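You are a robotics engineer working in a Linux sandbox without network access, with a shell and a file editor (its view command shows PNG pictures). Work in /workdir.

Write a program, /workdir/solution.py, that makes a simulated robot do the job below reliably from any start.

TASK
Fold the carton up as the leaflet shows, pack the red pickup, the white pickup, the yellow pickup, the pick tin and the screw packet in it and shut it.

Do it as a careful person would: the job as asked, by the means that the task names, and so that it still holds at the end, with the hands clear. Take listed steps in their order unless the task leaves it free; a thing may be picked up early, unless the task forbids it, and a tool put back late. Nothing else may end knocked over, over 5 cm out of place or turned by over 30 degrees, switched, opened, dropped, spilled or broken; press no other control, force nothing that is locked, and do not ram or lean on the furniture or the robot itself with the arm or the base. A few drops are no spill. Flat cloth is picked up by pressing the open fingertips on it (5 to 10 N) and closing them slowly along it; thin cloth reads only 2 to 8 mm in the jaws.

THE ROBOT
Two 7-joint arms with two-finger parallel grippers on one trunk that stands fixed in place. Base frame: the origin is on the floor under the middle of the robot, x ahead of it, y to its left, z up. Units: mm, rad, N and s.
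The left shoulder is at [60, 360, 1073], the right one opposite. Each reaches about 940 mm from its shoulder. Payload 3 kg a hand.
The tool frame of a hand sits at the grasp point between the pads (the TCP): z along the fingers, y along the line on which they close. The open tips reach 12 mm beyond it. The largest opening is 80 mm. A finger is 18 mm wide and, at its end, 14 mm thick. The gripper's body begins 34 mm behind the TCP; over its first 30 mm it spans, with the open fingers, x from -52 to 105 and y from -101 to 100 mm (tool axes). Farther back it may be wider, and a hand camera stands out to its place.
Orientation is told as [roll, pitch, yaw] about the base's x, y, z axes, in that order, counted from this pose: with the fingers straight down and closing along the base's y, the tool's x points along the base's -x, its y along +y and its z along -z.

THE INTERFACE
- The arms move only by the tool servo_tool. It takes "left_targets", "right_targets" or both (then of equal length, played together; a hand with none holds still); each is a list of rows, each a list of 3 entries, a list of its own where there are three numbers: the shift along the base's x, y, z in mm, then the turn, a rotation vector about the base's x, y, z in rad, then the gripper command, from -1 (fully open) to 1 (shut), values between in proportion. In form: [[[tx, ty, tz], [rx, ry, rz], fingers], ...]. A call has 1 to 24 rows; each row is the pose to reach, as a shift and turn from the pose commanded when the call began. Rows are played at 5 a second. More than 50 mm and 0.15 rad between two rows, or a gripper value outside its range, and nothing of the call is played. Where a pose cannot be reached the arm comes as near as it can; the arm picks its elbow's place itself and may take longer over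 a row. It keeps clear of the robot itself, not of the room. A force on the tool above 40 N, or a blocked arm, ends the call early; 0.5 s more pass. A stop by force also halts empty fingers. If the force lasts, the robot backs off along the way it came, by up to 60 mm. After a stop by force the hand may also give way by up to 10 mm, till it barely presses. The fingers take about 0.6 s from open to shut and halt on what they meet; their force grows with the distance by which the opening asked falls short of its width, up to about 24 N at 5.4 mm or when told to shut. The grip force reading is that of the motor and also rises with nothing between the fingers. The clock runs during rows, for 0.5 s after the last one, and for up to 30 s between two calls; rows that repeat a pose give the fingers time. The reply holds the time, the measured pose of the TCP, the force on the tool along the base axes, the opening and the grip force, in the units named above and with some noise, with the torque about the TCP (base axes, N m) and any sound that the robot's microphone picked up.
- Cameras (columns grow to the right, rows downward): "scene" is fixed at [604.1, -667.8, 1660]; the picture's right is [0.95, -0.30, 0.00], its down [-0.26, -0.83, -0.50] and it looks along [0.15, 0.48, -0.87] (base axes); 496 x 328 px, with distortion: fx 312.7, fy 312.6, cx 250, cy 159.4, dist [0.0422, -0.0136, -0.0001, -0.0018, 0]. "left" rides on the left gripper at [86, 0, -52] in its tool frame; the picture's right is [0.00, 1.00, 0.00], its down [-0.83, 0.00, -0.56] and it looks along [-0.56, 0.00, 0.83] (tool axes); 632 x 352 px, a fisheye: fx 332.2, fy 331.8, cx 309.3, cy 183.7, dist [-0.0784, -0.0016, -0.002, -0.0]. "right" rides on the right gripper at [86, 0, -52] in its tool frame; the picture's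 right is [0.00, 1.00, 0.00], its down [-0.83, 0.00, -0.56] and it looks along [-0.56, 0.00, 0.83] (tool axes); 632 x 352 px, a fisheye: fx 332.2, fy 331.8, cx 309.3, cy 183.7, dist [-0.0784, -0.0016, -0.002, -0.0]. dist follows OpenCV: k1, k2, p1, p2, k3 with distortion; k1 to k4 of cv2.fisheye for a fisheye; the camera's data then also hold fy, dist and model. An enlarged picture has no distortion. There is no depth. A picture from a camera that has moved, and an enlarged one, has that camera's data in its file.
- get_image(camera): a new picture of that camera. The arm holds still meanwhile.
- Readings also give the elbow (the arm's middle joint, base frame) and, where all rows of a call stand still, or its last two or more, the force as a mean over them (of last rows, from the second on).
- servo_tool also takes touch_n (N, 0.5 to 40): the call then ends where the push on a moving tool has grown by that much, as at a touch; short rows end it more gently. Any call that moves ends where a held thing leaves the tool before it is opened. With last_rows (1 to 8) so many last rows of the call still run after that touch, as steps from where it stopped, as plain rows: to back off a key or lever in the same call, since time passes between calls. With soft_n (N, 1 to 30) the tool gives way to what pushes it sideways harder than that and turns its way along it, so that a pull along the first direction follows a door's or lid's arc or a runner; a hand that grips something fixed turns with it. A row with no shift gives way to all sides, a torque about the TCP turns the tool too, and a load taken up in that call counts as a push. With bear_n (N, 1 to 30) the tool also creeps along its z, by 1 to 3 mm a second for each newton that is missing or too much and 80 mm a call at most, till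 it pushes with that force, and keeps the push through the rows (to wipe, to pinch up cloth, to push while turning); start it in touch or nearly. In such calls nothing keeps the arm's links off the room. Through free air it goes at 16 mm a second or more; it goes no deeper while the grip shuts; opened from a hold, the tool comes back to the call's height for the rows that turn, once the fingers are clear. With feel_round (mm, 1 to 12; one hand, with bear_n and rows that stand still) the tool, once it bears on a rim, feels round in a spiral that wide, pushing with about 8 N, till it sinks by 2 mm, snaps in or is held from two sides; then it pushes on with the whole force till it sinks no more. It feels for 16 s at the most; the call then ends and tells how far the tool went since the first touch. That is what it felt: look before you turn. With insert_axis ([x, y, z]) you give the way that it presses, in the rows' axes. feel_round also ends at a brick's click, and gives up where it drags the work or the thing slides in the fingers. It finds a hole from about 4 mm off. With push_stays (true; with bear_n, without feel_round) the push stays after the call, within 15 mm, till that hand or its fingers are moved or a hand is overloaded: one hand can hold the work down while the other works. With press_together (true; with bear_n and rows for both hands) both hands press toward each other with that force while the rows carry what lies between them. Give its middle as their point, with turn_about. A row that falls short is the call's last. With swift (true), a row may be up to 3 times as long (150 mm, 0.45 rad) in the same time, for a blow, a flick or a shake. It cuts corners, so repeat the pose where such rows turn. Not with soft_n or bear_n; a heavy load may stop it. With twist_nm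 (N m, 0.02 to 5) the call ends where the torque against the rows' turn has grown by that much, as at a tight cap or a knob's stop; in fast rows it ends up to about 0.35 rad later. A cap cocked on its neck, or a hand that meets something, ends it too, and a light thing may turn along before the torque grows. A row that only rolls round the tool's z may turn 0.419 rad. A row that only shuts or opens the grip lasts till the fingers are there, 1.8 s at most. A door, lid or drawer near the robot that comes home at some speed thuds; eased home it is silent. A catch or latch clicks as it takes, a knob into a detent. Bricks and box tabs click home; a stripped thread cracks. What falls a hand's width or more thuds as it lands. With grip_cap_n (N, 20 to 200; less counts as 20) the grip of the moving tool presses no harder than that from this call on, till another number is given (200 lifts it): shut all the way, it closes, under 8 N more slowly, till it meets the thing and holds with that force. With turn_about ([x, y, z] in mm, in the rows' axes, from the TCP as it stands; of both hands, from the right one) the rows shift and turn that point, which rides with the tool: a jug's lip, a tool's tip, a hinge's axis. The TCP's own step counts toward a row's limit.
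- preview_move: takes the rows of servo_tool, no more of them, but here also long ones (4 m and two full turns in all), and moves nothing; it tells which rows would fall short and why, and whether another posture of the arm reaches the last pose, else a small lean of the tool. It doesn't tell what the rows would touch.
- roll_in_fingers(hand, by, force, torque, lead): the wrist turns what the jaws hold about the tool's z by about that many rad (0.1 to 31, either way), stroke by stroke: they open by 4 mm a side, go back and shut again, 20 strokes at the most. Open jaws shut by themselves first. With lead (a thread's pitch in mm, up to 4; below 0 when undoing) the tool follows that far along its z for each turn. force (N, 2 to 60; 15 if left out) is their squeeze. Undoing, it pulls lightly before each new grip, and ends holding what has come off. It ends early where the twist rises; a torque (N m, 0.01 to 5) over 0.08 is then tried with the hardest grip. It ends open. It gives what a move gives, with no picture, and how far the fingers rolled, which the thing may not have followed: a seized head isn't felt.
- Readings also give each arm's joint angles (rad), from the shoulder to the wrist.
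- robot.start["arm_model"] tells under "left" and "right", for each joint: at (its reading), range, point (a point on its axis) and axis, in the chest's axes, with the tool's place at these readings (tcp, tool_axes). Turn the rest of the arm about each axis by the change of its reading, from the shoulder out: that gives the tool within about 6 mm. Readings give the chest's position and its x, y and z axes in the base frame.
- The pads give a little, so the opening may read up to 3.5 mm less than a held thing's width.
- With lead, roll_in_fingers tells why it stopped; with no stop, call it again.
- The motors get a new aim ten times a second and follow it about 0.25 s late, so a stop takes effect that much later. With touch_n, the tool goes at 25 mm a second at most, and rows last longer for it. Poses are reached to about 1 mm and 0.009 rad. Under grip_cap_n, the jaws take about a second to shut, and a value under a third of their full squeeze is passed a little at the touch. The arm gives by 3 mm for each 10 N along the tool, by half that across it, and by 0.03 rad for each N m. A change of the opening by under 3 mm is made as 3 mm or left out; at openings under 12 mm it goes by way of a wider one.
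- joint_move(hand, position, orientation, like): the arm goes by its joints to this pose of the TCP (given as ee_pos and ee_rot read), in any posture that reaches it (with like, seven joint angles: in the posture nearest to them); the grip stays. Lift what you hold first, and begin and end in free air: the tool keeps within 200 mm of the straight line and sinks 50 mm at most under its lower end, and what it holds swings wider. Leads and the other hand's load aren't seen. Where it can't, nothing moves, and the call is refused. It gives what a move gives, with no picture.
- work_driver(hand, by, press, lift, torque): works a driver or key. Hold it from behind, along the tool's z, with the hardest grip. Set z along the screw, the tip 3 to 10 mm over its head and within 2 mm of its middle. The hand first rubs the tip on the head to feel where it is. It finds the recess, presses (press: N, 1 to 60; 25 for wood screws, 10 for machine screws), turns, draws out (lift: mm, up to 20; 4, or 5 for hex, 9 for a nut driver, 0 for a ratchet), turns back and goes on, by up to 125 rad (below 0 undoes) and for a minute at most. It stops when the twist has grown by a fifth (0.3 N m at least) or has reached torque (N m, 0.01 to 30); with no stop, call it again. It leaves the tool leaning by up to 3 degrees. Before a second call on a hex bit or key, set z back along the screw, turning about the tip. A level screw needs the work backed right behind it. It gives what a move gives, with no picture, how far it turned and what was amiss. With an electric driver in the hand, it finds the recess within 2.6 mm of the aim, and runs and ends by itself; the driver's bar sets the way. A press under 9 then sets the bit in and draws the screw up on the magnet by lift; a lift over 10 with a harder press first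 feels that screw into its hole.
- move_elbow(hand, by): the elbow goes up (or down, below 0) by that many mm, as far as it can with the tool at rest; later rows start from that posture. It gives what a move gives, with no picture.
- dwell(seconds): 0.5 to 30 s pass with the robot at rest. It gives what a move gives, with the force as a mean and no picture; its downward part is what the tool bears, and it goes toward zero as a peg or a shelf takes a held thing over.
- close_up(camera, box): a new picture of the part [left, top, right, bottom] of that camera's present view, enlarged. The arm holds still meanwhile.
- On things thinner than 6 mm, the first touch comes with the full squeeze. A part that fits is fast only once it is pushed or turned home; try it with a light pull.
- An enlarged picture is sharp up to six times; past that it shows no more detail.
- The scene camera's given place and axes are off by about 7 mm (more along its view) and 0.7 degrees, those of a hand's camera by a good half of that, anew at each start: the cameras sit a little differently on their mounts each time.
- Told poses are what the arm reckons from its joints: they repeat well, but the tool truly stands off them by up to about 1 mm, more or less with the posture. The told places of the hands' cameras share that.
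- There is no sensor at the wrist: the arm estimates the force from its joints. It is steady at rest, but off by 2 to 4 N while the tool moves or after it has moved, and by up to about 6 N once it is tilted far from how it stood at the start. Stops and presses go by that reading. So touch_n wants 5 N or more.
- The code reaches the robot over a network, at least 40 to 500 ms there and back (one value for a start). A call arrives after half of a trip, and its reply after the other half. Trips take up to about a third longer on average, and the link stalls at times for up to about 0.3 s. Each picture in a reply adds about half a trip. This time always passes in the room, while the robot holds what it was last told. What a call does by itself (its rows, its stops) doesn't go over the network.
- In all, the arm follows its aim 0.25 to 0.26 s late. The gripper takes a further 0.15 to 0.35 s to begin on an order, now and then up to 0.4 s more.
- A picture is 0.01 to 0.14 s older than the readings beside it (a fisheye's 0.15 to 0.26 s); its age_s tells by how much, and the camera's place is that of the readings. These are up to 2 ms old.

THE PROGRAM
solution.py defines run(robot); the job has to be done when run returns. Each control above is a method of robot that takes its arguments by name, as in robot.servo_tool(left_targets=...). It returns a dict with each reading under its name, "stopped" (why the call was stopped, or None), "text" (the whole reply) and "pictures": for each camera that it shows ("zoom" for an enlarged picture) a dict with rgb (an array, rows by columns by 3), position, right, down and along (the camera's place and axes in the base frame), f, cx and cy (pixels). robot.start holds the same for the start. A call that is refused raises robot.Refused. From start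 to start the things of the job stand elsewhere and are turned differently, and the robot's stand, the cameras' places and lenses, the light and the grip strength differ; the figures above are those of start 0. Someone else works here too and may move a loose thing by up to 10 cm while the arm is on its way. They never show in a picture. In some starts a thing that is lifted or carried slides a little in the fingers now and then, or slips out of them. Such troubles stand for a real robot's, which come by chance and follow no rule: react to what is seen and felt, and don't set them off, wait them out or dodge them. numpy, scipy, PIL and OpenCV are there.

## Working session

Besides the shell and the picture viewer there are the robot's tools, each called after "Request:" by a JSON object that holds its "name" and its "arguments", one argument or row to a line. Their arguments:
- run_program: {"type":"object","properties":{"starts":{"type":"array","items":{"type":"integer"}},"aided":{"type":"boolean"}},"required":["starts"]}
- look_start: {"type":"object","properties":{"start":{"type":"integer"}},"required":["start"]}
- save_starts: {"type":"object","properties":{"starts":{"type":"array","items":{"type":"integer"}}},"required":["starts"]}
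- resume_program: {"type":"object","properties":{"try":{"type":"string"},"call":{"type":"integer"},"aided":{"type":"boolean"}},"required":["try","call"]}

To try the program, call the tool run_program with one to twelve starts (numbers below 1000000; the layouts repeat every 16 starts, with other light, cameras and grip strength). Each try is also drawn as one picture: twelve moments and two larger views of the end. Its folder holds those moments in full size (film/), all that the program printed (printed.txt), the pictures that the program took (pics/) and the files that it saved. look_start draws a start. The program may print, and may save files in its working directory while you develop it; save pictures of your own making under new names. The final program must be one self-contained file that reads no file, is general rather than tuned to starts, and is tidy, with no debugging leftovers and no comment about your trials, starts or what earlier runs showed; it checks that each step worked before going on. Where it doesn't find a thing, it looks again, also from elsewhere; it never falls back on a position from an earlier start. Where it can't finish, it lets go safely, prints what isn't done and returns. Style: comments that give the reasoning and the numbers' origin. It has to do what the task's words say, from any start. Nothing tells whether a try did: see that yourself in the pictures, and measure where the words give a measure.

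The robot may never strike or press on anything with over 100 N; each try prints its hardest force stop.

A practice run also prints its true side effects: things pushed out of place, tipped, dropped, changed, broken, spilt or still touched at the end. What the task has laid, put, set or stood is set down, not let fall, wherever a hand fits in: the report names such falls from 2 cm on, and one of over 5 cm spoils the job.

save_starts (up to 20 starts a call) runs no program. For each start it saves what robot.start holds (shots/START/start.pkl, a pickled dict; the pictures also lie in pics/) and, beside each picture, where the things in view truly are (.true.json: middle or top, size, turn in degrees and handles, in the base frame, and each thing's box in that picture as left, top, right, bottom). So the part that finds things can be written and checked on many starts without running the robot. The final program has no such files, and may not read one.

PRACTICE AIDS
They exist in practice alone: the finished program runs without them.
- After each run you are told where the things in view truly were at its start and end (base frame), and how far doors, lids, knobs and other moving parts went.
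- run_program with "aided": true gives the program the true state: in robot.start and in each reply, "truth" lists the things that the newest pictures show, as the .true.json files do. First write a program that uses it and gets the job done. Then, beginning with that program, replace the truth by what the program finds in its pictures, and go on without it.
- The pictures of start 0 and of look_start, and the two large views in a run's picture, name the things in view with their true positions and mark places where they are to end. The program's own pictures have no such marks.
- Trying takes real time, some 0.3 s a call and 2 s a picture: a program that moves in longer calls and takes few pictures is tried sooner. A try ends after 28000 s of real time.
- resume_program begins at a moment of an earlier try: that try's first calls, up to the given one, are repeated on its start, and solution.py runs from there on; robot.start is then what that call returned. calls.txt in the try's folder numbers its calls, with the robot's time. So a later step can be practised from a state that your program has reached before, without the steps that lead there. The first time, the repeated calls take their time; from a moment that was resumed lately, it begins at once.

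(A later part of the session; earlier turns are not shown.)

```bash
cd /workdir; cat src/z_dev.py; cat dry2.py dry_hooks.py; cat pr.sh
```

```text
# ================================================================ dev harness
import pickle, glob, copy, time
import sys,os; sys.path.insert(0,'/workdir'); import coll
QS=0; CL=12; TRACE={}
TN={'front':'front wall','top':'wall top','inner':'inner wall','back':'back wall','lid':'lid','flap':'lid flap'}
for _s,_n in((NEAR,'right'),(FAR,'left')): TN.update({('side',_s):_n+' side',('front ear',_s):_n+' front ear',('back ear',_s):_n+' back ear',('wing',_s):_n+' lid wing'})
def short(k): return k[:2].upper() if isinstance(k,str) else ''.join(w[0] for w in k[0].split()).upper()+'nf'[k[1]>0]
def qs(r): return ' '.join(h[0].upper()+'['+' '.join('%.2f'%v for v in r[h+'_joint angles'])+']' for h in(LEFT,RIGHT))
def trace(fn,step,keys): TRACE[fn]=step,[k for n in keys.split() for k in TN if short(k)==n]
class Spy:
    def __init__(s,robot): s._r=robot; s.start=robot.start; s.Refused=robot.Refused; s.n=0; s.cl=99; s.w=[]; s.truth={}; s.fresh=set(); s.eat(robot.start)
    def eat(s,r):
        T=[t for t in r.get('truth') or [] if 'centre' in t]
        if T: s.fresh={t['name'] for t in T}
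        for t in T: s.truth[t['name']]=t
        if r.get('stopped') and 'asked' not in r['stopped']: print('   STOP',r['stopped'][:110])
        for l in r.get('text','').split('\n'):
            if 'out of reach' in l or 'heard' in l or 'leant' in l: print('   NOTE',l[:170].replace('out of reach, approached as far as the arm can','short'),*([qs(r)] if 'reach' in l else []))
        if s.n and 'left_joint angles' in r:
            cl=coll.clear(np.array(r['left_joint angles']),r['left_grip_width'],np.array(r['right_joint angles']),r['right_grip_width'])
            if cl[0]<CL and abs(cl[0]-s.cl)>3: print('   near',s.n,*cl)
            s.cl=cl[0]
            w=[h for h in(LEFT,RIGHT) if abs(r[h+'_joint angles'][2])>1.1 or abs(r[h+'_joint angles'][4])>2.3]
            if w!=s.w: s.w=w; print('   wound',s.n,w,qs(r))
        return r
    def __getattr__(s,k):
        f=getattr(s._r,k)
        def g(**kw): s.n+=1; return s.eat(f(**kw))
        return g
def true_carton(spy):
    T=spy.truth
    if 'carton' not in T: return None
    c=T['carton']; d=Carton.flat(*c['centre'][:2],740,wrap(c['yaw']-180))
    for k,n in TN.items():
        if 'carton '+n in T: d[k]=T['carton '+n].get('now',0)
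    if 'carton lid' in T:
        q=d.axes.T@(vec(*T['carton lid']['centre'])-d.place(0,0,0)); e=lambda t:vec(0,-cos(t),sin(t))
        d['back']=min(np.arange(-10,100),key=lambda a:np.linalg.norm(vec(0,-86.5,1.5)+49.5*e(a)+81*e(a+d['lid'])-q))
    return d
def dev(Base):
    class Dev(Base):
        show=()
        def __init__(s,robot): s.spy=Spy(robot); s.data=[]; s.saved={}; s.seen=[]; super().__init__(s.spy); s.hook()
        def hook(s):
            H=s.hands; tg=H.together
            def together(paths,**o):
                import traceback
                w=[f.name for f in traceback.extract_stack()]; k=next((k for k in TRACE if k in w and 'travel' not in w),None)
                if not k or o: return tg(paths,**o)
                step,keys=TRACE[k]; n=len(next(iter(paths.values())))
                for i in range(0,n,step):
                    tg({h:l[i:i+step] for h,l in paths.items()}); s.report(f'{k[:5]}{min(i+step,n)}',list(paths)[-1],keys)
            H.together=together
        def report(s,tag,hand=LEFT,keys=('front','top','inner',('side',NEAR),('side',FAR),('front ear',NEAR),('front ear',FAR))):
            t=true_carton(s.spy); f=lambda v:' '.join('%.0f'%x for x in v)
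            print('  ',tag,f'e[{f(s.hands.lag(hand))}] F[{f(s.hands.force(hand))}] w{s.hands.width(hand):.0f}',*([f'{short(k)}{t[k]:.0f}' for k in keys]+['d',f([t[k]-s.carton[k] for k in('x','y','yaw')])] if t else []))
        def note(s,thing,middle,margin):
            if margin: return
            t=s.spy.truth.get(thing.name); p,yaw=s.seen_at[thing]
            pickle.dump(dict(pic=s.seen[-1].picture,mount=dict(s.mount[LEFT]),mat=s.mat[LEFT],truth=s.spy.truth,thing=thing.name),open('it%d.pkl'%s.spy.n,'wb'))
            print(f'  thing{s.spy.n} {thing.name} {p[0]:.0f} {p[1]:.0f} {yaw:.0f} r{reach_of(p):.0f} q{LAST:.2f} in {middle[0]:.0f} {middle[1]:.0f}',*(['err %.1f %.1f %.0f z%.0f tilt%.0f'%(p[0]-t['centre'][0],p[1]-t['centre'][1],0 if thing.round else wrap(yaw-t['yaw'],180),t['centre'][2],t['tilt'])] if t else []))
        def feel_down(s,z):
            t=super().feel_down(z); s.report(f'felt {t:.1f}',LEFT,()); return t
        def view(s,hand):
            v=super().view(hand); s.seen.append(v); return v
        def observe(s,hand,point,angles,scans=(),loose=(),**o):
            prior=Carton(s.carton); s.seen=[]
            try: v=super().observe(hand,point,angles,scans,loose,**o)
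            finally:
                t=true_carton(s.spy); s.data.append(dict(hand=hand,pics=[x.picture for x in s.seen],mount=dict(s.mount[hand]),mat=s.mat[hand],prior=dict(prior),scans=dict(scans),loose=list(loose),got=dict(s.carton),true=t and dict(t),stage=s.stage))
                pickle.dump(s.data[-1],open('obs%04d.pkl'%s.spy.n,'wb')); s.data.clear()
            c=s.carton; q=fit_carton([v],c,{'x':.01},reaches=(3,))[1]
            print(f'  see{s.spy.n} {hand[0]} q{q:.2f} {c["x"]:.0f} {c["y"]:.0f} {c["yaw"]:.1f}',*(['err',*['%.1f'%(c[k]-t[k]) for k in('x','y','yaw')]] if t else []),*[f'{short(k)}{c[k]:.0f}'+(f'/{t[k]:.0f}' if t else '') for k in [*scans,*loose]],*([qs(s.hands.reading)] if QS else []))
            return v
        def state(s):
            d={k:v for k,v in s.__dict__.items() if k not in('robot','hands','spy','data','saved','seen','seen_at','slipped','let_in','to_redo')}
            d={k:(('C',dict(v)) if isinstance(v,Carton) else v) for k,v in d.items()}
            return copy.deepcopy((d,s.hands.tcp,s.hands.axes,s.hands.opening,s.hands.clicks,s.spy.truth,s.spy.n))
        def key(s): r=s.hands.reading; return (r['clock'],*r['left_ee_pos'],*r['right_ee_pos'])
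        def restore(s):
            k0=np.array(s.key()); ds=lambda k:np.linalg.norm((k-k0)*[.3,1,1,1,1,1,1])
            for f in sorted(glob.glob('/workdir/runs/*/ckpt.pkl'),reverse=True):
                D=pickle.load(open(f,'rb')); k=min(D,key=ds)
                if ds(k)<1.2:
                    d,s.hands.tcp,s.hands.axes,s.hands.opening,s.hands.clicks,tr,s.spy.n=D[k]; s.spy.truth={**tr,**s.spy.truth}
                    s.__dict__.update({k:(Carton(v[1]) if isinstance(v,tuple) and v[0]=='C' else v) for k,v in d.items()}); s.pressing=s.pressing if isinstance(s.pressing,dict) else {h:(0,163,CARD) for h in s.pressing}; print('restored',f[14:-9],s.stage); return s.stage
            D=pickle.load(open(f'/workdir/runs/{FROM[0]}/ckpt.pkl','rb')); d,*_,tr,n=[v for v in D.values() if v[0]['stage']==FROM[1]][0]
            s.spy.truth={**tr,**s.spy.truth}; s.spy.n=FROM[2]
            s.__dict__.update({k:(Carton(v[1]) if isinstance(v,tuple) and v[0]=='C' else v) for k,v in d.items()}); s.pressing={}; s.carton.update(FROM[3]); print('loosely restored'); return s.stage
        def stages(s,names):
            names=names.split()
            if s.hands.reading['clock']>0: r=s.restore(); names=names[names.index(r):] if r in names[:-1] else names
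            for n in names:
                s.stage=n; s.saved[s.key()]=s.state(); pickle.dump(s.saved,open('ckpt.pkl','wb')); print(f'== {n} call {s.spy.n} t{s.hands.reading["clock"]:.0f}')
                if n=='end': break
                try: take_step(s,getattr(s,n))
                except Trouble as t: print('TROUBLE',t); break
                if n=='survey': print('   z %.2f'%s.carton['z'],'front %.0f %.1f'%(s.front['x'],s.front['yaw']),'room %.0f'%s.room,[round(float(v),1) for v in s.mount[RIGHT].values()])
                if n=='calibrate_left': print('  ',[round(float(v),1) for v in s.mount[LEFT].values()])
    return Dev
"""dry2.py CLASS "stages" x y yaw room : kinematic dry run of the new program (vision returns what is expected)"""
import sys,glob,pickle,numpy as np
import coll,kin
src=''.join(open(f).read() for f in sorted(glob.glob('/workdir/src/[a-x]_*.py'))); N={}; exec(compile(src,'sol','exec'),N); globals().update(N)
S=pickle.load(open('/workdir/shots/15/start.pkl','rb')); K={LEFT:kin.KL,RIGHT:kin.KR}
class Mock:
    class Refused(Exception): pass
    def __init__(s):
        s.p={h:vec(*S[h+'_ee_pos']) for h in K}; s.R={h:DOWN_AXES for h in K}; s.g={h:-1 for h in K}; s.q={h:np.array(S[h+'_joint angles']) for h in K}; s.t=0; s.n=0; s.start=s.rep(); s.said=set()
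    def rep(s):
        r={'clock':s.t,'stopped':None,'text':'','pictures':S['pictures']}
        for h in K: r.update({h+'_ee_pos':list(s.p[h]),h+'_ee_rot':list(kin.rpy_of(s.R[h])),h+'_grip_width':40*(1-s.g[h]),h+'_contact_force':[0,0,0],h+'_joint angles':list(s.q[h])})
        return r
    def say(s,kind,msg):
        import traceback
        w=[f.name for f in traceback.extract_stack() if f.filename=='sol' and f.name not in('go','together','achieve','<lambda>','view_from')]; k=(kind,tuple(w[-3:]))
        if k not in s.said: s.said.add(k); print(' ','/'.join(w[-3:]),kind,msg)
    def servo_tool(s,**kw):
        s.n+=1; rows={h:kw[h+'_targets'] for h in K if h+'_targets' in kw}; p0,R0=dict(s.p),dict(s.R); worst=(99,); err=0; n=len(next(iter(rows.values()))); assert 0<n<=24
        for i in range(n):
            for h in rows:
                d,a,s.g[h]=rows[h][i]; p,R=p0[h]+d,kin.rv(a)@R0[h]; assert np.linalg.norm(p-s.p[h])<50 and np.linalg.norm(between(s.R[h],R))<.15; s.p[h],s.R[h]=p,R
                s.q[h],e=K[h].ik(p,R,s.q[h],12)
                m=np.minimum(s.q[h]-K[h].rng[:,0],K[h].rng[:,1]-s.q[h])
                if (m.min()<.12 or s.q[h][3]<.75) and e<1.5: s.say('limit',f'{h} q{m.argmin()+1 if m.min()<.12 else 4} {p.round()} {yaw_and_lean(h,R).round()} {s.q[h].round(1)}')
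                if e>err: err,eh=e,(h,p.round(),yaw_and_lean(h,R).round(),s.q[h].round(1))
            if i%3==0 or i==n-1: worst=min(worst,coll.clear(s.q[LEFT],40*(1-s.g[LEFT]),s.q[RIGHT],40*(1-s.g[RIGHT])))
        s.t+=n*.2+.8
        if err>1.5: s.say('short',f'{err:.0f} {eh}')
        if worst[0]<int(__import__('os').environ.get('CL',22)): s.say('clear',f'{worst} L{s.p[LEFT].round()} R{s.p[RIGHT].round()}')
        return s.rep()
    def joint_move(s,hand,position,orientation,like):
        s.q[hand],e=K[hand].ik(s.p[hand],s.R[hand],np.array(like),40); print('   elbow',hand,np.round(like,1),s.q[hand].round(1),round(e,1)); return s.rep()
    def __getattr__(s,n): return lambda **kw:s.rep()
class Dry(N[sys.argv[1]]):
    def report(s,*a,**k): pass
    def view(s,h): return None
    def observe(s,hand,point,angles,*a,**k): s.view_from(hand,s.carton.place(*point),s.axes(*angles))
exec(open('/workdir/dry_hooks.py').read())
m=Mock(); j=Dry(m); x,y,yaw,room=map(float,sys.argv[3:7]); j.carton=Carton.flat(x,y,740,yaw); j.front=Carton.flat(float((sys.argv+[531])[7]),0,740,0); j.room=room
j.hands.lag=lambda h:vec(0,0,10)
j.park(LEFT)
for n in sys.argv[2].split():
    if n=='tray': j.carton.update({k:89 for k in CREASES if k not in('back','lid','flap') and k[0]!='wing'}); continue
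    if n=='lid': j.carton.update({'back':36,'flap':56}); continue
    getattr(j,n)()
print('dry',m.n,'calls',round(m.t),'s',[round(v) for v in j.on_table()])
N['fit_carton']=lambda v,c,*a,**k:(c,1)
def _ach(s,what,is_done,act,tries=3):
    if 'laying' in what: return N['Bench'].achieve(s,what,is_done,act,tries)
    is_done(); r=act(0)
    c=s.carton
    if 'far side' in what: c['side',FAR]=20
    elif 'side up' in what: c['side',FAR if c['side',FAR]<70 else NEAR]=80
    elif 'lifting the front' in what: c.update(front=26,top=8,inner=3)
    for f in HOOKS: f(s,what)
    is_done()
HOOKS=[]
Dry.achieve=_ach
Dry.holds_tray=lambda s:s.hands.opening[LEFT]==0
Dry.peek=lambda s,t:0

Dry.peek=lambda s,*t:0
Dry.interpret=lambda s,v,c,*a:(s.carton,1)
_go=N['Hands'].go
N['Hands'].go=lambda s,*a,**k:_go(s,*a,**k) or 'touch_n' in k
#!/bin/bash
# pr.sh [from-pattern] [width] : logs of the newest run(s)
n=$(ls -d /workdir/runs/* | tail -1 | xargs basename | cut -c1-3); n=${R:-$n}
for d in /workdir/runs/${n}_start${S:-*}; do echo "## $(basename $d)"; grep -v '^[.-]*$' $d/printed.txt | sed -n "/${1:-.}/,\$p" | cut -c1-${2:-150}; done
```

```bash
cd /workdir; diff -r src src_095 | head -120; ./dr Try "fold_sides fold_ears" "596 -166 0 40" "595 -288 0 -60" "645 -261 0 -30 580" "591 -230 0 0"
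```

```text
diff -r src/d_hands.py src_095/d_hands.py
54c54
< def lean_to_reach(place):
---
> def lean_to_reach(place, least=0):
57c57
<     return unit((SHOULDER[LEFT] - place)[:2]) * lean
---
>     return unit((SHOULDER[LEFT] - place)[:2]) * max(lean, least)
73d72
<         self.unsure = set()     # a stop makes the pose of that moment the commanded one, and that pose isn't told
133,134d131
<             if stop:
<                 self.unsure = {LEFT, RIGHT}
140,142c137,138
<                 for hand in (LEFT, RIGHT):
<                     if hand in paths or hand in stop:
<                         self.tcp[hand], self.axes[hand] = self.measured(hand)
---
>                 for hand in paths:
>                     self.tcp[hand], self.axes[hand] = self.measured(hand)
144c140
<                     raise Blocked(re.split(r' \(the readings|;', stop)[0] or 'a pose was out of reach')
---
>                     raise Blocked(stop or 'a pose was out of reach')
158,163d153
<         if hand in self.unsure:     # in free air the hand stands within about 1 mm of where it was told to
<             self.go(hand, to(first + UP * 10, mm=25, wait=0.2))
<             self.unsure.discard(hand)
<             measured = self.measured(hand)
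<             if np.linalg.norm(self.lag(hand)) > 1.8 or np.linalg.norm(between(self.axes[hand], measured[1])) > 0.018:
<                 self.tcp[hand], self.axes[hand] = measured
diff -r src/f_tray.py src_095/f_tray.py
120c120
<     def fold_ear(self, hand, axes, ear):
---
>     def fold_ear(self, hand, axes, ear, height):
133,134c133
<             # At first it pushes low, so that the side doesn't tip in. Past square it slides up and toward the
<             # crease. Else the ear's corner would jam on the card under it.
---
>             # Past square the finger slides up and toward the crease, or the ear's corner jams on the base.
137c136
<             tip = self.height(np.interp(angle, (40, 100, 108, 135), (14, 29, 29, 13)))
---
>             tip = self.height(np.interp(angle, (40, 100, 108, 135), (height - 8, height + 4, height + 4, height - 12)))
150c149
<                 self.fold_ear(hand, self.axes(90), ear)
---
>                 self.fold_ear(hand, self.axes(90), ear, 25)
152,154c151,154
<                 self.fold_ear(hand, self.axes(-90, 0, 10), ear)
<             else:       # turned so that its body passes the right hand, and leaning along the ear to reach it
<                 self.fold_ear(hand, self.axes(135, 2, 24), ear)
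---
>                 self.fold_ear(hand, self.axes(-90, 0, 10), ear, 25)
>             else:       # here the hand is turned so that its body passes the right hand, and leans to reach
>                 lean = lean_to_reach(self.carton.place(128, 130, 0), least=17)
>                 self.fold_ear(hand, pointing(self.carton['yaw'] + 135, *lean), ear, 29)
  fold_sides/start_far_side clear (12, 'wrist', 'wrist') L[570. -98. 745.] R[730. -94. 769.]
  sweep/fold_ear/travel limit left q7 [716. -34. 843.] [-217.    1.   23.] [ 0.4  0.9  0.1  1.4  0.4  0.8 -3.6]
  sweep/fold_ear/travel short 51 ('left', array([723., -35., 772.]), array([-225.,    2.,   24.]), array([ 0.4,  1.1,  0.1,  1.3,  0.4,  0.7, -3.6]))
  fold_ears/sweep/fold_ear short 70 ('left', array([663., -38., 775.]), array([-225.,    2.,   24.]), array([ 0.4,  0.9,  0.1,  1.6,  0.5,  0.6, -3.6]))
  look_held/look/travel short 50 ('left', array([660., -40., 850.]), array([-225.,    2.,   24.]), array([ 0.4,  0.7,  0.1,  1.6,  0.5,  0.7, -3.6]))
dry 63 calls 189 s [65, -166, 0]
  fold_sides/start_far_side clear (17, 'body', 'box') L[ 569. -220.  745.] R[ 729. -216.  769.]
  fold_sides/fold_side clear (18, 'wrist', 'wrist') L[ 532. -295.  771.] R[ 591. -439.  742.]
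  sweep/fold_ear/travel limit left q4 [ 722. -157.  840.] [-225.    2.   24.] [ 0.6  1.3  0.1  0.7  0.3  1.  -3.5]
  sweep/fold_ear/travel short 3 ('left', array([ 722., -157.,  772.]), array([-225.,    2.,   24.]), array([ 0.6,  1.4,  0.1,  0.6,  0.3,  0.9, -3.5]))
  fold_ears/sweep/fold_ear limit left q7 [ 715. -156.  772.] [-225.    2.   24.] [ 0.6  1.4  0.1  0.7  0.3  0.9 -3.5]
  look_held/look/travel limit left q7 [ 659. -162.  850.] [-225.    2.   24.] [ 0.6  1.   0.1  1.3  0.4  0.7 -3.6]
dry 63 calls 189 s [64, -288, 0]
  fold_sides/start_far_side clear (14, 'wrist', 'arm') L[ 619. -193.  745.] R[ 779. -189.  769.]
  fold_sides/fold_side clear (20, 'wrist', 'wrist') L[ 582. -268.  771.] R[ 641. -412.  742.]
  sweep/fold_ear/travel limit left q4 [ 744. -126.  851.] [-195.    0.   20.] [ 0.5  1.3  0.1  0.7  0.2  1.  -3. ]
  sweep/fold_ear/travel short 35 ('left', array([ 772., -130.,  772.]), array([-225.,    2.,   24.]), array([ 0.5,  1.5,  0.1,  0.4,  0.3,  1.1, -3.5]))
  fold_ears/sweep/fold_ear limit left q7 [ 740. -127.  772.] [-225.    2.   24.] [ 0.5  1.5  0.1  0.5  0.3  1.  -3.6]
  fold_ears/sweep/fold_ear short 28 ('left', array([ 765., -129.,  772.]), array([-225.,    2.,   24.]), array([ 0.5,  1.5,  0.1,  0.4,  0.3,  1.1, -3.5]))
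  look_held/look/travel limit left q7 [ 709. -135.  850.] [-225.    2.   24.] [ 0.5  1.1  0.1  1.   0.4  0.9 -3.6]
dry 63 calls 189 s [65, -261, 0]
  fold_sides/start_far_side clear (16, 'wrist', 'wrist') L[ 565. -162.  745.] R[ 725. -158.  769.]
  fold_sides/fold_side clear (19, 'wrist', 'wrist') L[ 528. -237.  771.] R[ 587. -382.  742.]
  sweep/fold_ear/travel short 14 ('left', array([718., -99., 772.]), array([-225.,    2.,   24.]), array([ 0.5,  1.2,  0.1,  1. ,  0.4,  0.8, -3.6]))
  fold_ears/sweep/fold_ear limit left q7 [ 650. -152.  775.] [-225.    2.   24.] [ 0.6  1.1  0.1  1.3  0.5  0.6 -3.6]
  fold_ears/sweep/fold_ear short 31 ('left', array([ 658., -102.,  775.]), array([-225.,    2.,   24.]), array([ 0.5,  1. ,  0.1,  1.4,  0.5,  0.6, -3.6]))
  look_held/look/travel short 14 ('left', array([ 655., -104.,  850.]), array([-225.,    2.,   24.]), array([ 0.5,  0.8,  0.1,  1.5,  0.5,  0.7, -3.6]))
dry 63 calls 189 s [60, -230, 0]
```

```bash
cd /workdir; for d in runs/095*; do echo $d; cat $d/printed.txt | cut -c1-200 | head -20; done
```

```text
runs/095_start34
Trouble with packing the white pickup: it slipped out of the fingers.
Trouble with packing the white pickup: it slipped out of the fingers.
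The carton is folded, packed and shut.
runs/095_start35
Trouble with folding an ear in: stopped in row 21 (right hand): the force on the tool passed its limit at 40 N (the readings are from after the stop); the commanded pose is now the measured one.
Trouble with rolling the front wall over: stopped in row 3 (left hand): the force on the tool passed its limit at 40 N (the readings are from after the stop); the commanded pose is now the measured on
Trouble with rolling the front wall over: stopped in row 3 (left hand): the force on the tool passed its limit at 43 N (the readings are from after the stop); the commanded pose is now the measured on
Trouble with rolling the front wall over: stopped in row 3 (left hand): the force on the tool passed its limit at 42 N (the readings are from after the stop); the commanded pose is now the measured on
Trouble with rolling the front wall over: stopped in row 3 (left hand): the force on the tool passed its limit at 43 N (the readings are from after the stop); the commanded pose is now the measured on
Trouble with rolling the front wall over: stopped in row 3 (left hand): the force on the tool passed its limit at 43 N (the readings are from after the stop); the commanded pose is now the measured on
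Taking a step again after trouble with rolling the front wall over (stopped in row 3 (left hand): the force on the tool passed its limit at 43 N (the readings are from after the stop); the commanded p
Trouble with rolling the front wall over: stopped in row 3 (left hand): the force on the tool passed its limit at 43 N (the readings are from after the stop); the commanded pose is now the measured on
Trouble with rolling the front wall over: stopped in row 3 (left hand): the force on the tool passed its limit at 42 N (the readings are from after the stop); the commanded pose is now the measured on
Trouble with rolling the front wall over: stopped in row 3 (left hand): the force on the tool passed its limit at 45 N (the readings are from after the stop); the commanded pose is now the measured on
Trouble with rolling the front wall over: stopped in row 3 (left hand): the force on the tool passed its limit at 43 N (the readings are from after the stop); the commanded pose is now the measured on
Trouble with rolling the front wall over: stopped in row 3 (left hand): the force on the tool passed its limit at 43 N (the readings are from after the stop); the commanded pose is now the measured on
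Trouble with rolling the front wall over: stopped in row 3 (left hand): the force on the tool passed its limit at 44 N (the readings are from after the stop); the commanded pose is now the measured on
Gave up: rolling the front wall over (stopped in row 3 (left hand): the force on the tool passed its limit at 44 N (the readings are from after the stop); the commanded pose is now the measured one). 
runs/095_start36
Trouble with folding an ear in: stopped in row 21 (right hand): the force on the tool passed its limit at 40 N (the readings are from after the stop); the commanded pose is now the measured one.
Trouble with rolling the front wall over: stopped in row 3 (left hand): the force on the tool passed its limit at 42 N (the readings are from after the stop); the commanded pose is now the measured on
Trouble with rolling the front wall over: stopped in row 3 (left hand): the force on the tool passed its limit at 45 N (the readings are from after the stop); the commanded pose is now the measured on
Trouble with rolling the front wall over: stopped in row 4 (left hand): the force on the tool passed its limit at 40 N (the readings are from after the stop); the commanded pose is now the measured on
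Trouble with rolling the front wall over: stopped in row 3 (left hand): the force on the tool passed its limit at 42 N (the readings are from after the stop); the commanded pose is now the measured on
Trouble with rolling the front wall over: stopped in row 3 (left hand): the force on the tool passed its limit at 44 N (the readings are from after the stop); the commanded pose is now the measured on
Taking a step again after trouble with rolling the front wall over (stopped in row 3 (left hand): the force on the tool passed its limit at 44 N (the readings are from after the stop); the commanded p
Trouble with rolling the front wall over: stopped in row 3 (left hand): the force on the tool passed its limit at 41 N (the readings are from after the stop); the commanded pose is now the measured on
Trouble with rolling the front wall over: stopped in row 3 (left hand): the force on the tool passed its limit at 44 N (the readings are from after the stop); the commanded pose is now the measured on
Trouble with rolling the front wall over: stopped in row 2 (left hand): the force on the tool passed its limit at 43 N (the readings are from after the stop); the commanded pose is now the measured on
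Trouble with rolling the front wall over: stopped in row 3 (left hand): the force on the tool passed its limit at 43 N (the readings are from after the stop); the commanded pose is now the measured on
Trouble with rolling the front wall over: stopped in row 2 (left hand): the force on the tool passed its limit at 46 N (the readings are from after the stop); the commanded pose is now the measured on
Trouble with rolling the front wall over: stopped in row 3 (left hand): the force on the tool passed its limit at 46 N (the readings are from after the stop); the commanded pose is now the measured on
Gave up: rolling the front wall over (stopped in row 3 (left hand): the force on the tool passed its limit at 46 N (the readings are from after the stop); the commanded pose is now the measured one). 
runs/095_start37
The carton is folded, packed and shut.
runs/095_start42
The carton is folded, packed and shut.
runs/095_start44
The carton is folded, packed and shut.
runs/095_start45
Trouble with standing the tray in its place: the front wall is not in the fingers.
The carton is folded, packed and shut.
runs/095_start46
The carton is folded, packed and shut.
```

```bash
cd /workdir; ls -d runs/09*; R=096 ./pr.sh "fold_ears" 170 | grep -v "wound" | head -150
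```

```text
runs/090_start25
runs/091_start25
runs/092_start25
runs/093_start25
runs/094_start25
runs/095_start34
runs/095_start35
runs/095_start36
runs/095_start37
runs/095_start42
runs/095_start44
runs/095_start45
runs/095_start46
runs/096_start35
runs/096_start36
## 096_start35
== fold_ears call 89 t205
  see92 l q0.95 596 -167 -2.5 err 0.9 -0.5 -0.5 FEf-3/-3 Sn82/81 Sf83/82
   fold_2 e[1 1 0] F[1 3 2] w0 Sn81 Sf84 FEn-3 FEf6 BEn-3 BEf-4 d -1 1 1
   fold_4 e[0 0 -1] F[2 0 0] w0 Sn81 Sf94 FEn-3 FEf14 BEn-3 BEf-4 d -1 1 1
   fold_6 e[1 1 0] F[3 4 3] w0 Sn81 Sf102 FEn-3 FEf21 BEn-3 BEf-4 d -1 1 1
   fold_8 e[3 1 0] F[6 3 1] w0 Sn81 Sf114 FEn-3 FEf23 BEn-3 BEf-4 d -5 1 2
   fold_10 e[3 4 -0] F[5 10 2] w0 Sn81 Sf111 FEn-3 FEf35 BEn-3 BEf-4 d -5 1 2
   fold_12 e[3 5 1] F[5 12 2] w0 Sn81 Sf101 FEn-3 FEf50 BEn-3 BEf-4 d -5 -0 2
   fold_14 e[6 10 2] F[6 20 6] w0 Sn81 Sf100 FEn-3 FEf55 BEn-3 BEf-4 d -4 -1 1
   STOP stopped in row 2 (right hand): the force on the tool passed its limit at 41 N (the readings are from after the
Trouble with folding an ear in: stopped in row 2 (right hand): the force on the tool passed its limit at 41 N (the readings are from after the stop); the commanded pose i
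  see108 l q0.90 578 -184 1.3 err 1.1 -0.3 0.3 FEf29/29 Sn82/81 Sf84/82
  see116 l q0.94 598 -219 -0.8 err 0.8 -0.3 0.2 FEf29/29 Sn81/81 Sf84/82
  see121 l q0.91 597 -219 -0.9 err 0.2 -0.2 0.1 FEf29/29 Sn82/81 Sf83/82
   fold_2 e[1 2 -0] F[1 1 0] w0 Sn81 Sf82 FEn-2 FEf37 BEn-3 BEf-4 d -0 0 -0
   fold_4 e[1 2 -0] F[2 3 -1] w0 Sn81 Sf86 FEn-2 FEf45 BEn-3 BEf-4 d -0 0 -0
   fold_6 e[2 2 1] F[2 1 1] w0 Sn81 Sf88 FEn-2 FEf53 BEn-3 BEf-4 d -0 0 -0
   fold_8 e[1 2 0] F[2 3 1] w0 Sn81 Sf87 FEn-2 FEf64 BEn-3 BEf-4 d -0 0 -0
   fold_10 e[1 2 -0] F[1 3 0] w0 Sn81 Sf85 FEn-2 FEf75 BEn-3 BEf-4 d -0 0 -0
   fold_12 e[1 2 -1] F[3 3 -1] w0 Sn81 Sf82 FEn-2 FEf89 BEn-3 BEf-4 d -0 0 -0
   fold_14 e[1 2 0] F[2 3 0] w0 Sn81 Sf82 FEn-2 FEf103 BEn-3 BEf-4 d -0 0 -0
   fold_16 e[0 1 0] F[-1 0 2] w0 Sn81 Sf80 FEn-2 FEf119 BEn-3 BEf-4 d -0 0 -0
   fold_18 e[1 2 0] F[-0 2 0] w0 Sn81 Sf80 FEn-2 FEf133 BEn-3 BEf-4 d -0 0 -0
   fold_20 e[1 2 -0] F[0 3 0] w0 Sn81 Sf75 FEn-2 FEf138 BEn-3 BEf-4 d -0 0 -0
   fold_22 e[1 2 0] F[-1 2 1] w0 Sn81 Sf74 FEn-2 FEf122 BEn-3 BEf-4 d -0 0 -0
   fold_24 e[1 2 0] F[0 2 -1] w0 Sn81 Sf73 FEn-2 FEf94 BEn-3 BEf-4 d -0 0 -0
   fold_26 e[2 2 -0] F[1 1 1] w0 Sn81 Sf73 FEn-2 FEf79 BEn-3 BEf-4 d -0 0 -0
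   fold_28 e[1 2 0] F[1 1 -2] w0 Sn81 Sf73 FEn-2 FEf79 BEn-3 BEf-4 d -0 0 -0
  see139 l q0.94 598 -219 -0.9 err 0.8 -0.5 0.1 FEf79/79 Sn81/81 Sf75/73
  see142 l q0.91 598 -219 -0.9 err 0.6 -0.5 0.1 FEn-3/-2 Sn81/81 Sf75/73
   fold_2 e[1 2 0] F[1 -0 -0] w0 Sn86 Sf73 FEn8 FEf79 BEn-3 BEf-4 d -1 0 -0
   fold_4 e[1 2 0] F[-1 1 1] w0 Sn91 Sf73 FEn14 FEf79 BEn-3 BEf-4 d -1 0 -0
   fold_6 e[1 2 0] F[0 2 -1] w0 Sn93 Sf73 FEn27 FEf79 BEn-3 BEf-4 d -1 0 -0
   fold_8 e[1 2 0] F[-0 1 1] w0 Sn92 Sf73 FEn42 FEf79 BEn-3 BEf-4 d -1 0 -0
   fold_10 e[1 3 0] F[-1 0 -0] w0 Sn86 Sf73 FEn60 FEf79 BEn-3 BEf-4 d -1 0 -0
   fold_12 e[1 2 -0] F[0 2 0] w0 Sn82 Sf73 FEn77 FEf79 BEn-3 BEf-4 d -1 0 -0
   fold_14 e[1 3 0] F[2 2 -1] w0 Sn82 Sf73 FEn93 FEf79 BEn-3 BEf-4 d 2 -1 -1
   fold_16 e[1 2 0] F[1 1 2] w0 Sn82 Sf73 FEn114 FEf79 BEn-3 BEf-4 d 2 -1 -1
   fold_18 e[1 2 0] F[-0 1 -1] w0 Sn81 Sf73 FEn134 FEf79 BEn-3 BEf-4 d 2 -1 -1
   fold_20 e[1 2 0] F[2 -0 -0] w0 Sn78 Sf73 FEn143 FEf79 BEn-3 BEf-4 d 2 -1 -1
   fold_22 e[1 2 -0] F[0 0 -1] w0 Sn74 Sf73 FEn125 FEf79 BEn-3 BEf-4 d 2 -1 -1
   fold_24 e[0 2 -0] F[-1 0 -1] w0 Sn73 Sf73 FEn93 FEf79 BEn-3 BEf-4 d 2 -1 -1
   fold_26 e[1 2 0] F[-1 -0 0] w0 Sn73 Sf73 FEn81 FEf79 BEn-3 BEf-4 d 2 -1 -1
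   fold_28 e[1 2 -0] F[-0 2 -1] w0 Sn73 Sf73 FEn81 FEf79 BEn-3 BEf-4 d 2 -1 -1
  see160 l q0.91 601 -220 -2.0 err 0.6 -0.3 0.0 FEn80/81 Sn75/73 Sf75/73
  see166 r q0.94 600 -221 -1.7 err 0.5 -1.1 0.3 BEn-2/-3 Sn75/73 Sf75/73
  see174 r q0.92 598 -220 -0.8 err 0.4 -1.8 0.2 BEn2/-3 Sn75/73 Sf84/82
  see179 r q0.94 598 -220 -0.8 err 0.4 -2.3 0.2 BEn-2/-3 Sn75/73 Sf83/82
   fold_2 e[3 -3 14] F[-1 0 -0] w0 Sn83 Sf82 FEn81 FEf79 BEn8 BEf-4 d -0 2 -0
   fold_4 e[4 -3 13] F[-1 1 -1] w0 Sn89 Sf82 FEn81 FEf79 BEn15 BEf-4 d -0 2 -0
   fold_6 e[4 -3 13] F[1 -3 1] w0 Sn90 Sf82 FEn81 FEf79 BEn29 BEf-4 d -0 2 -0
   fold_8 e[4 -3 13] F[0 -2 -0] w0 Sn87 Sf82 FEn81 FEf79 BEn46 BEf-4 d -0 2 -0
   fold_10 e[3 -3 13] F[1 -2 -1] w0 Sn82 Sf82 FEn81 FEf79 BEn62 BEf-4 d -0 2 -0
   fold_12 e[3 -3 14] F[-0 -1 0] w0 Sn78 Sf82 FEn81 FEf79 BEn76 BEf-4 d -0 2 -0
   fold_14 e[3 -3 14] F[-0 -0 -1] w0 Sn81 Sf82 FEn81 FEf79 BEn88 BEf-4 d -0 2 -0
   fold_16 e[3 -3 13] F[-1 -1 0] w0 Sn82 Sf82 FEn81 FEf79 BEn102 BEf-4 d -0 2 -0
   fold_18 e[4 -3 14] F[2 0 0] w0 Sn82 Sf82 FEn81 FEf79 BEn118 BEf-4 d -0 2 -0
   fold_20 e[3 -3 14] F[-1 -3 0] w0 Sn80 Sf82 FEn81 FEf79 BEn128 BEf-4 d -0 2 -0
   fold_22 e[3 -3 14] F[1 -0 -0] w0 Sn76 Sf82 FEn81 FEf79 BEn111 BEf-4 d -0 2 -0
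   fold_24 e[3 -3 14] F[2 1 -0] w0 Sn75 Sf82 FEn81 FEf79 BEn89 BEf-4 d -0 2 -0
   fold_26 e[4 -3 14] F[1 0 0] w0 Sn74 Sf82 FEn81 FEf79 BEn72 BEf-4 d -0 2 -0
   fold_28 e[3 -3 13] F[0 0 -0] w0 Sn74 Sf82 FEn81 FEf79 BEn72 BEf-4 d -0 2 -0
  see197 r q0.97 598 -220 -0.7 err 0.5 -2.3 0.3 BEn70/72 Sn76/74 Sf83/82
  see200 r q0.96 599 -220 -0.8 err 0.5 -2.1 0.2 BEf-2/-4 Sn76/74 Sf84/82
   fold_2 e[4 -4 14] F[-0 0 -1] w0 Sn74 Sf82 FEn81 FEf79 BEn72 BEf-4 d -1 2 -0
   fold_4 e[4 -3 14] F[2 2 0] w0 Sn74 Sf83 FEn81 FEf79 BEn72 BEf9 d -1 2 -0
   fold_6 e[4 -3 14] F[2 -3 0] w0 Sn74 Sf86 FEn81 FEf79 BEn72 BEf22 d -1 2 -0
   fold_8 e[3 -3 14] F[1 -1 1] w0 Sn74 Sf86 FEn81 FEf79 BEn72 BEf38 d -1 2 -0
   fold_10 e[3 -3 13] F[2 -2 -1] w0 Sn74 Sf81 FEn81 FEf79 BEn72 BEf57 d -1 2 -0
   fold_12 e[3 -4 13] F[1 -1 -2] w0 Sn74 Sf77 FEn81 FEf79 BEn72 BEf73 d -1 2 -0
   fold_14 e[4 -3 14] F[3 -1 -0] w0 Sn74 Sf82 FEn81 FEf79 BEn72 BEf88 d -1 2 -0
   fold_16 e[3 -3 14] F[0 -1 0] w0 Sn74 Sf85 FEn81 FEf79 BEn72 BEf106 d -1 2 -0
   fold_18 e[3 -3 14] F[-1 0 1] w0 Sn74 Sf83 FEn81 FEf79 BEn72 BEf126 d -1 2 -0
   fold_20 e[3 -4 14] F[1 -2 1] w0 Sn74 Sf81 FEn81 FEf79 BEn72 BEf135 d -1 2 -0
   fold_22 e[4 -3 14] F[2 -1 -2] w0 Sn74 Sf76 FEn81 FEf79 BEn72 BEf116 d -1 2 -0
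   fold_24 e[4 -3 14] F[2 1 -1] w0 Sn74 Sf75 FEn81 FEf79 BEn72 BEf89 d -1 2 -0
   fold_26 e[4 -2 14] F[0 0 1] w0 Sn74 Sf75 FEn81 FEf79 BEn72 BEf77 d -1 2 -0
   fold_28 e[3 -3 14] F[2 0 -2] w0 Sn74 Sf75 FEn81 FEf79 BEn72 BEf77 d -1 2 -0
  see218 r q0.99 598 -220 -0.9 err 0.4 -2.3 0.1 BEf76/77 Sn76/74 Sf76/75
== stand_sides call 218 t438
  see221 r q0.99 598 -220 -0.9 err 0.3 -2.3 0.1 Sn77/74 Sf76/75
== end call 225 t457
## 096_start36
== fold_ears call 94 t203
  see97 l q0.95 596 -181 -2.0 err 1.5 -1.5 0.0 FEf-2/-3 Sn82/80 Sf83/82
   fold_2 e[-1 -0 1] F[-1 1 1] w0 Sn80 Sf81 FEn-1 FEf8 BEn-1 BEf-3 d -1 1 -0
   fold_4 e[-0 0 0] F[0 0 -1] w0 Sn80 Sf81 FEn-1 FEf14 BEn-1 BEf-3 d -1 1 -0
   fold_6 e[-0 -0 2] F[2 1 2] w0 Sn80 Sf81 FEn-1 FEf24 BEn-1 BEf-3 d -1 1 -0
   fold_8 e[1 0 0] F[2 2 -1] w0 Sn80 Sf81 FEn-1 FEf25 BEn-1 BEf-3 d -5 1 1
   fold_10 e[2 4 1] F[3 10 -1] w0 Sn80 Sf110 FEn-1 FEf36 BEn-1 BEf-3 d -6 1 2
   fold_12 e[3 6 1] F[2 12 2] w0 Sn80 Sf100 FEn-1 FEf50 BEn-1 BEf-2 d -6 0 1
   fold_14 e[5 10 1] F[3 22 4] w0 Sn80 Sf99 FEn-1 FEf57 BEn-1 BEf-2 d -5 -2 1
   fold_16 e[5 9 2] F[6 20 4] w0 Sn80 Sf93 FEn-1 FEf78 BEn-1 BEf-2 d -5 -5 1
   fold_18 e[-0 -1 1] F[-2 2 0] w0 Sn80 Sf79 FEn-1 FEf133 BEn-1 BEf-2 d -5 -5 1
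   fold_20 e[0 -0 0] F[-2 1 -1] w0 Sn80 Sf72 FEn-1 FEf140 BEn-1 BEf-2 d -5 -5 1
   fold_22 e[-1 -1 0] F[-3 2 -2] w0 Sn80 Sf71 FEn-1 FEf122 BEn-1 BEf-2 d -5 -5 1
   fold_24 e[-1 -1 0] F[-0 0 -2] w0 Sn80 Sf71 FEn-1 FEf92 BEn-1 BEf-2 d -5 -5 1
   fold_26 e[-1 -1 -0] F[-1 1 -1] w0 Sn80 Sf71 FEn-1 FEf81 BEn-1 BEf-2 d -5 -5 1
   fold_28 e[-1 -0 0] F[-4 2 -2] w0 Sn80 Sf71 FEn-1 FEf81 BEn-1 BEf-2 d -5 -5 1
  see115 l q0.92 593 -188 -1.2 err 1.8 -2.7 -0.2 FEf81/81 Sn81/80 Sf74/71
  see118 l q0.94 593 -188 -1.2 err 1.6 -2.8 -0.2 FEn1/-1 Sn81/80 Sf74/71
   fold_2 e[-0 -0 0] F[-1 -0 0] w0 Sn80 Sf71 FEn9 FEf81 BEn-1 BEf-2 d -2 3 0
   fold_4 e[0 -0 1] F[-2 -0 0] w0 Sn80 Sf71 FEn16 FEf81 BEn-1 BEf-2 d -2 3 0
   fold_6 e[-1 0 0] F[-1 1 -1] w0 Sn80 Sf71 FEn29 FEf81 BEn-1 BEf-2 d -2 3 0
   fold_8 e[-1 0 0] F[-1 1 -2] w0 Sn91 Sf71 FEn48 FEf81 BEn-1 BEf-2 d -2 3 0
   fold_10 e[-0 -1 0] F[-2 1 -1] w0 Sn84 Sf71 FEn69 FEf81 BEn-1 BEf-2 d -2 3 0
   fold_12 e[-0 -0 0] F[-4 2 -3] w0 Sn81 Sf71 FEn86 FEf81 BEn-1 BEf-2 d -2 3 0
   fold_14 e[-0 -0 -0] F[1 1 -1] w0 Sn82 Sf71 FEn103 FEf81 BEn-1 BEf-2 d -2 3 0
   fold_16 e[-1 -0 0] F[1 -0 -0] w0 Sn82 Sf71 FEn119 FEf81 BEn-1 BEf-2 d -2 3 0
   fold_18 e[-0 -1 0] F[2 3 -1] w0 Sn80 Sf71 FEn136 FEf81 BEn-1 BEf-2 d -2 3 0
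   fold_20 e[-0 -0 -0] F[-2 0 -4] w0 Sn78 Sf71 FEn143 FEf81 BEn-1 BEf-2 d -2 3 0
   fold_22 e[-0 -0 -0] F[-1 -0 -3] w0 Sn73 Sf71 FEn128 FEf81 BEn-1 BEf-2 d -2 3 0
   fold_24 e[-0 -1 -0] F[2 -1 -2] w0 Sn73 Sf71 FEn101 FEf81 BEn-1 BEf-2 d -2 3 0
   fold_26 e[0 -0 -0] F[0 -1 -1] w0 Sn72 Sf71 FEn81 FEf81 BEn-1 BEf-2 d -2 3 0
   fold_28 e[-1 0 -0] F[0 0 -3] w0 Sn72 Sf71 FEn81 FEf81 BEn-1 BEf-2 d -2 3 0
  see136 l q0.93 593 -187 -1.2 err 1.8 -2.1 -0.2 FEn79/81 Sn74/72 Sf74/71
  see142 r q0.96 592 -185 -1.2 err 0.8 0.4 -0.2 BEn-1/-1 Sn74/72 Sf75/71
  see147 r q0.98 592 -184 -1.1 err 0.5 -0.5 -0.1 BEn-2/-1 Sn75/72 Sf75/71
   fold_2 e[-1 1 1] F[-1 2 2] w0 Sn88 Sf71 FEn81 FEf81 BEn8 BEf-2 d -1 0 0
   fold_4 e[-1 0 1] F[-1 2 -0] w0 Sn88 Sf71 FEn81 FEf81 BEn15 BEf-2 d -1 0 0
   fold_6 e[-1 0 1] F[-2 -0 1] w0 Sn88 Sf71 FEn81 FEf80 BEn32 BEf-2 d -1 0 0
   fold_8 e[-1 0 0] F[-0 1 -0] w0 Sn91 Sf71 FEn81 FEf80 BEn48 BEf-2 d -1 0 0
   fold_10 e[-1 0 1] F[0 -0 1] w0 Sn87 Sf71 FEn81 FEf80 BEn66 BEf-2 d -1 0 0
   fold_12 e[-1 0 0] F[1 1 -1] w0 Sn84 Sf71 FEn81 FEf80 BEn82 BEf-2 d -1 0 0
   fold_14 e[-0 0 1] F[1 -0 -0] w0 Sn90 Sf71 FEn81 FEf80 BEn98 BEf-2 d -1 0 0
   fold_16 e[-0 0 1] F[0 1 -0] w0 Sn89 Sf71 FEn81 FEf80 BEn116 BEf-2 d -1 0 0
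   fold_18 e[-0 0 1] F[1 2 1] w0 Sn85 Sf71 FEn81 FEf80 BEn137 BEf-2 d -1 0 0
   fold_20 e[1 1 3] F[2 1 9] w0 Sn91 Sf71 FEn81 FEf80 BEn151 BEf-2 d -1 0 0
   fold_22 e[-0 0 1] F[-0 -0 -1] w0 Sn81 Sf71 FEn81 FEf80 BEn127 BEf-2 d -1 0 0
   fold_24 e[-1 -0 0] F[1 1 -1] w0 Sn77 Sf71 FEn81 FEf80 BEn97 BEf-2 d -1 0 0
   fold_26 e[-0 -0 -0] F[-1 3 1] w0 Sn77 Sf71 FEn81 FEf80 BEn86 BEf-2 d -1 0 0
   fold_28 e[0 1 -1] F[2 4 -2] w0 Sn77 Sf71 FEn81 FEf80 BEn86 BEf-2 d -1 0 0
  see165 r q0.89 591 -186 -1.1 err 0.2 -1.5 -0.1 BEn85/86 Sn79/77 Sf74/71
  see168 r q0.88 591 -185 -1.2 err 0.2 -1.4 -0.2 BEf-1/-2 Sn80/77 Sf74/71
   fold_2 e[0 0 1] F[2 3 2] w0 Sn77 Sf89 FEn81 FEf80 BEn86 BEf7 d -0 1 0
   fold_4 e[0 -0 0] F[1 3 1] w0 Sn77 Sf89 FEn81 FEf80 BEn86 BEf15 d -0 1 0
   fold_6 e[0 -0 1] F[4 0 -1] w0 Sn77 Sf89 FEn81 FEf80 BEn86 BEf31 d -0 1 0
   fold_8 e[-0 -0 -0] F[2 -1 -0] w0 Sn77 Sf91 FEn81 FEf80 BEn86 BEf48 d -0 1 0
   fold_10 e[1 0 0] F[-1 -0 1] w0 Sn77 Sf87 FEn81 FEf80 BEn86 BEf66 d -0 1 0
   fold_12 e[0 -1 -0] F[0 -1 -1] w0 Sn77 Sf84 FEn81 FEf80 BEn86 BEf80 d -0 1 0
   fold_14 e[0 -0 -1] F[1 -1 2] w0 Sn77 Sf89 FEn81 FEf80 BEn86 BEf96 d -0 1 0
   fold_16 e[0 0 1] F[1 -0 -0] w0 Sn77 Sf88 FEn81 FEf80 BEn86 BEf115 d -0 1 0
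   fold_18 e[1 -0 -0] F[-2 -0 -0] w0 Sn77 Sf82 FEn81 FEf80 BEn86 BEf136 d -0 1 0
   fold_20 e[-0 0 1] F[0 0 3] w0 Sn77 Sf83 FEn81 FEf80 BEn86 BEf147 d -0 1 0
   fold_22 e[-0 -0 0] F[1 0 -0] w0 Sn77 Sf77 FEn81 FEf80 BEn86 BEf124 d -0 1 0
   fold_24 e[0 -0 -1] F[-1 2 -0] w0 Sn77 Sf76 FEn81 FEf80 BEn86 BEf96 d -0 1 0
   fold_26 e[-0 0 -0] F[-2 1 2] w0 Sn77 Sf76 FEn81 FEf80 BEn86 BEf84 d -0 1 0
   fold_28 e[0 -0 -1] F[1 1 -1] w0 Sn77 Sf76 FEn81 FEf80 BEn86 BEf84 d -0 1 0
  see186 r q0.88 591 -186 -1.2 err -0.3 -1.6 -0.2 BEf82/84 Sn80/77 Sf78/76
```

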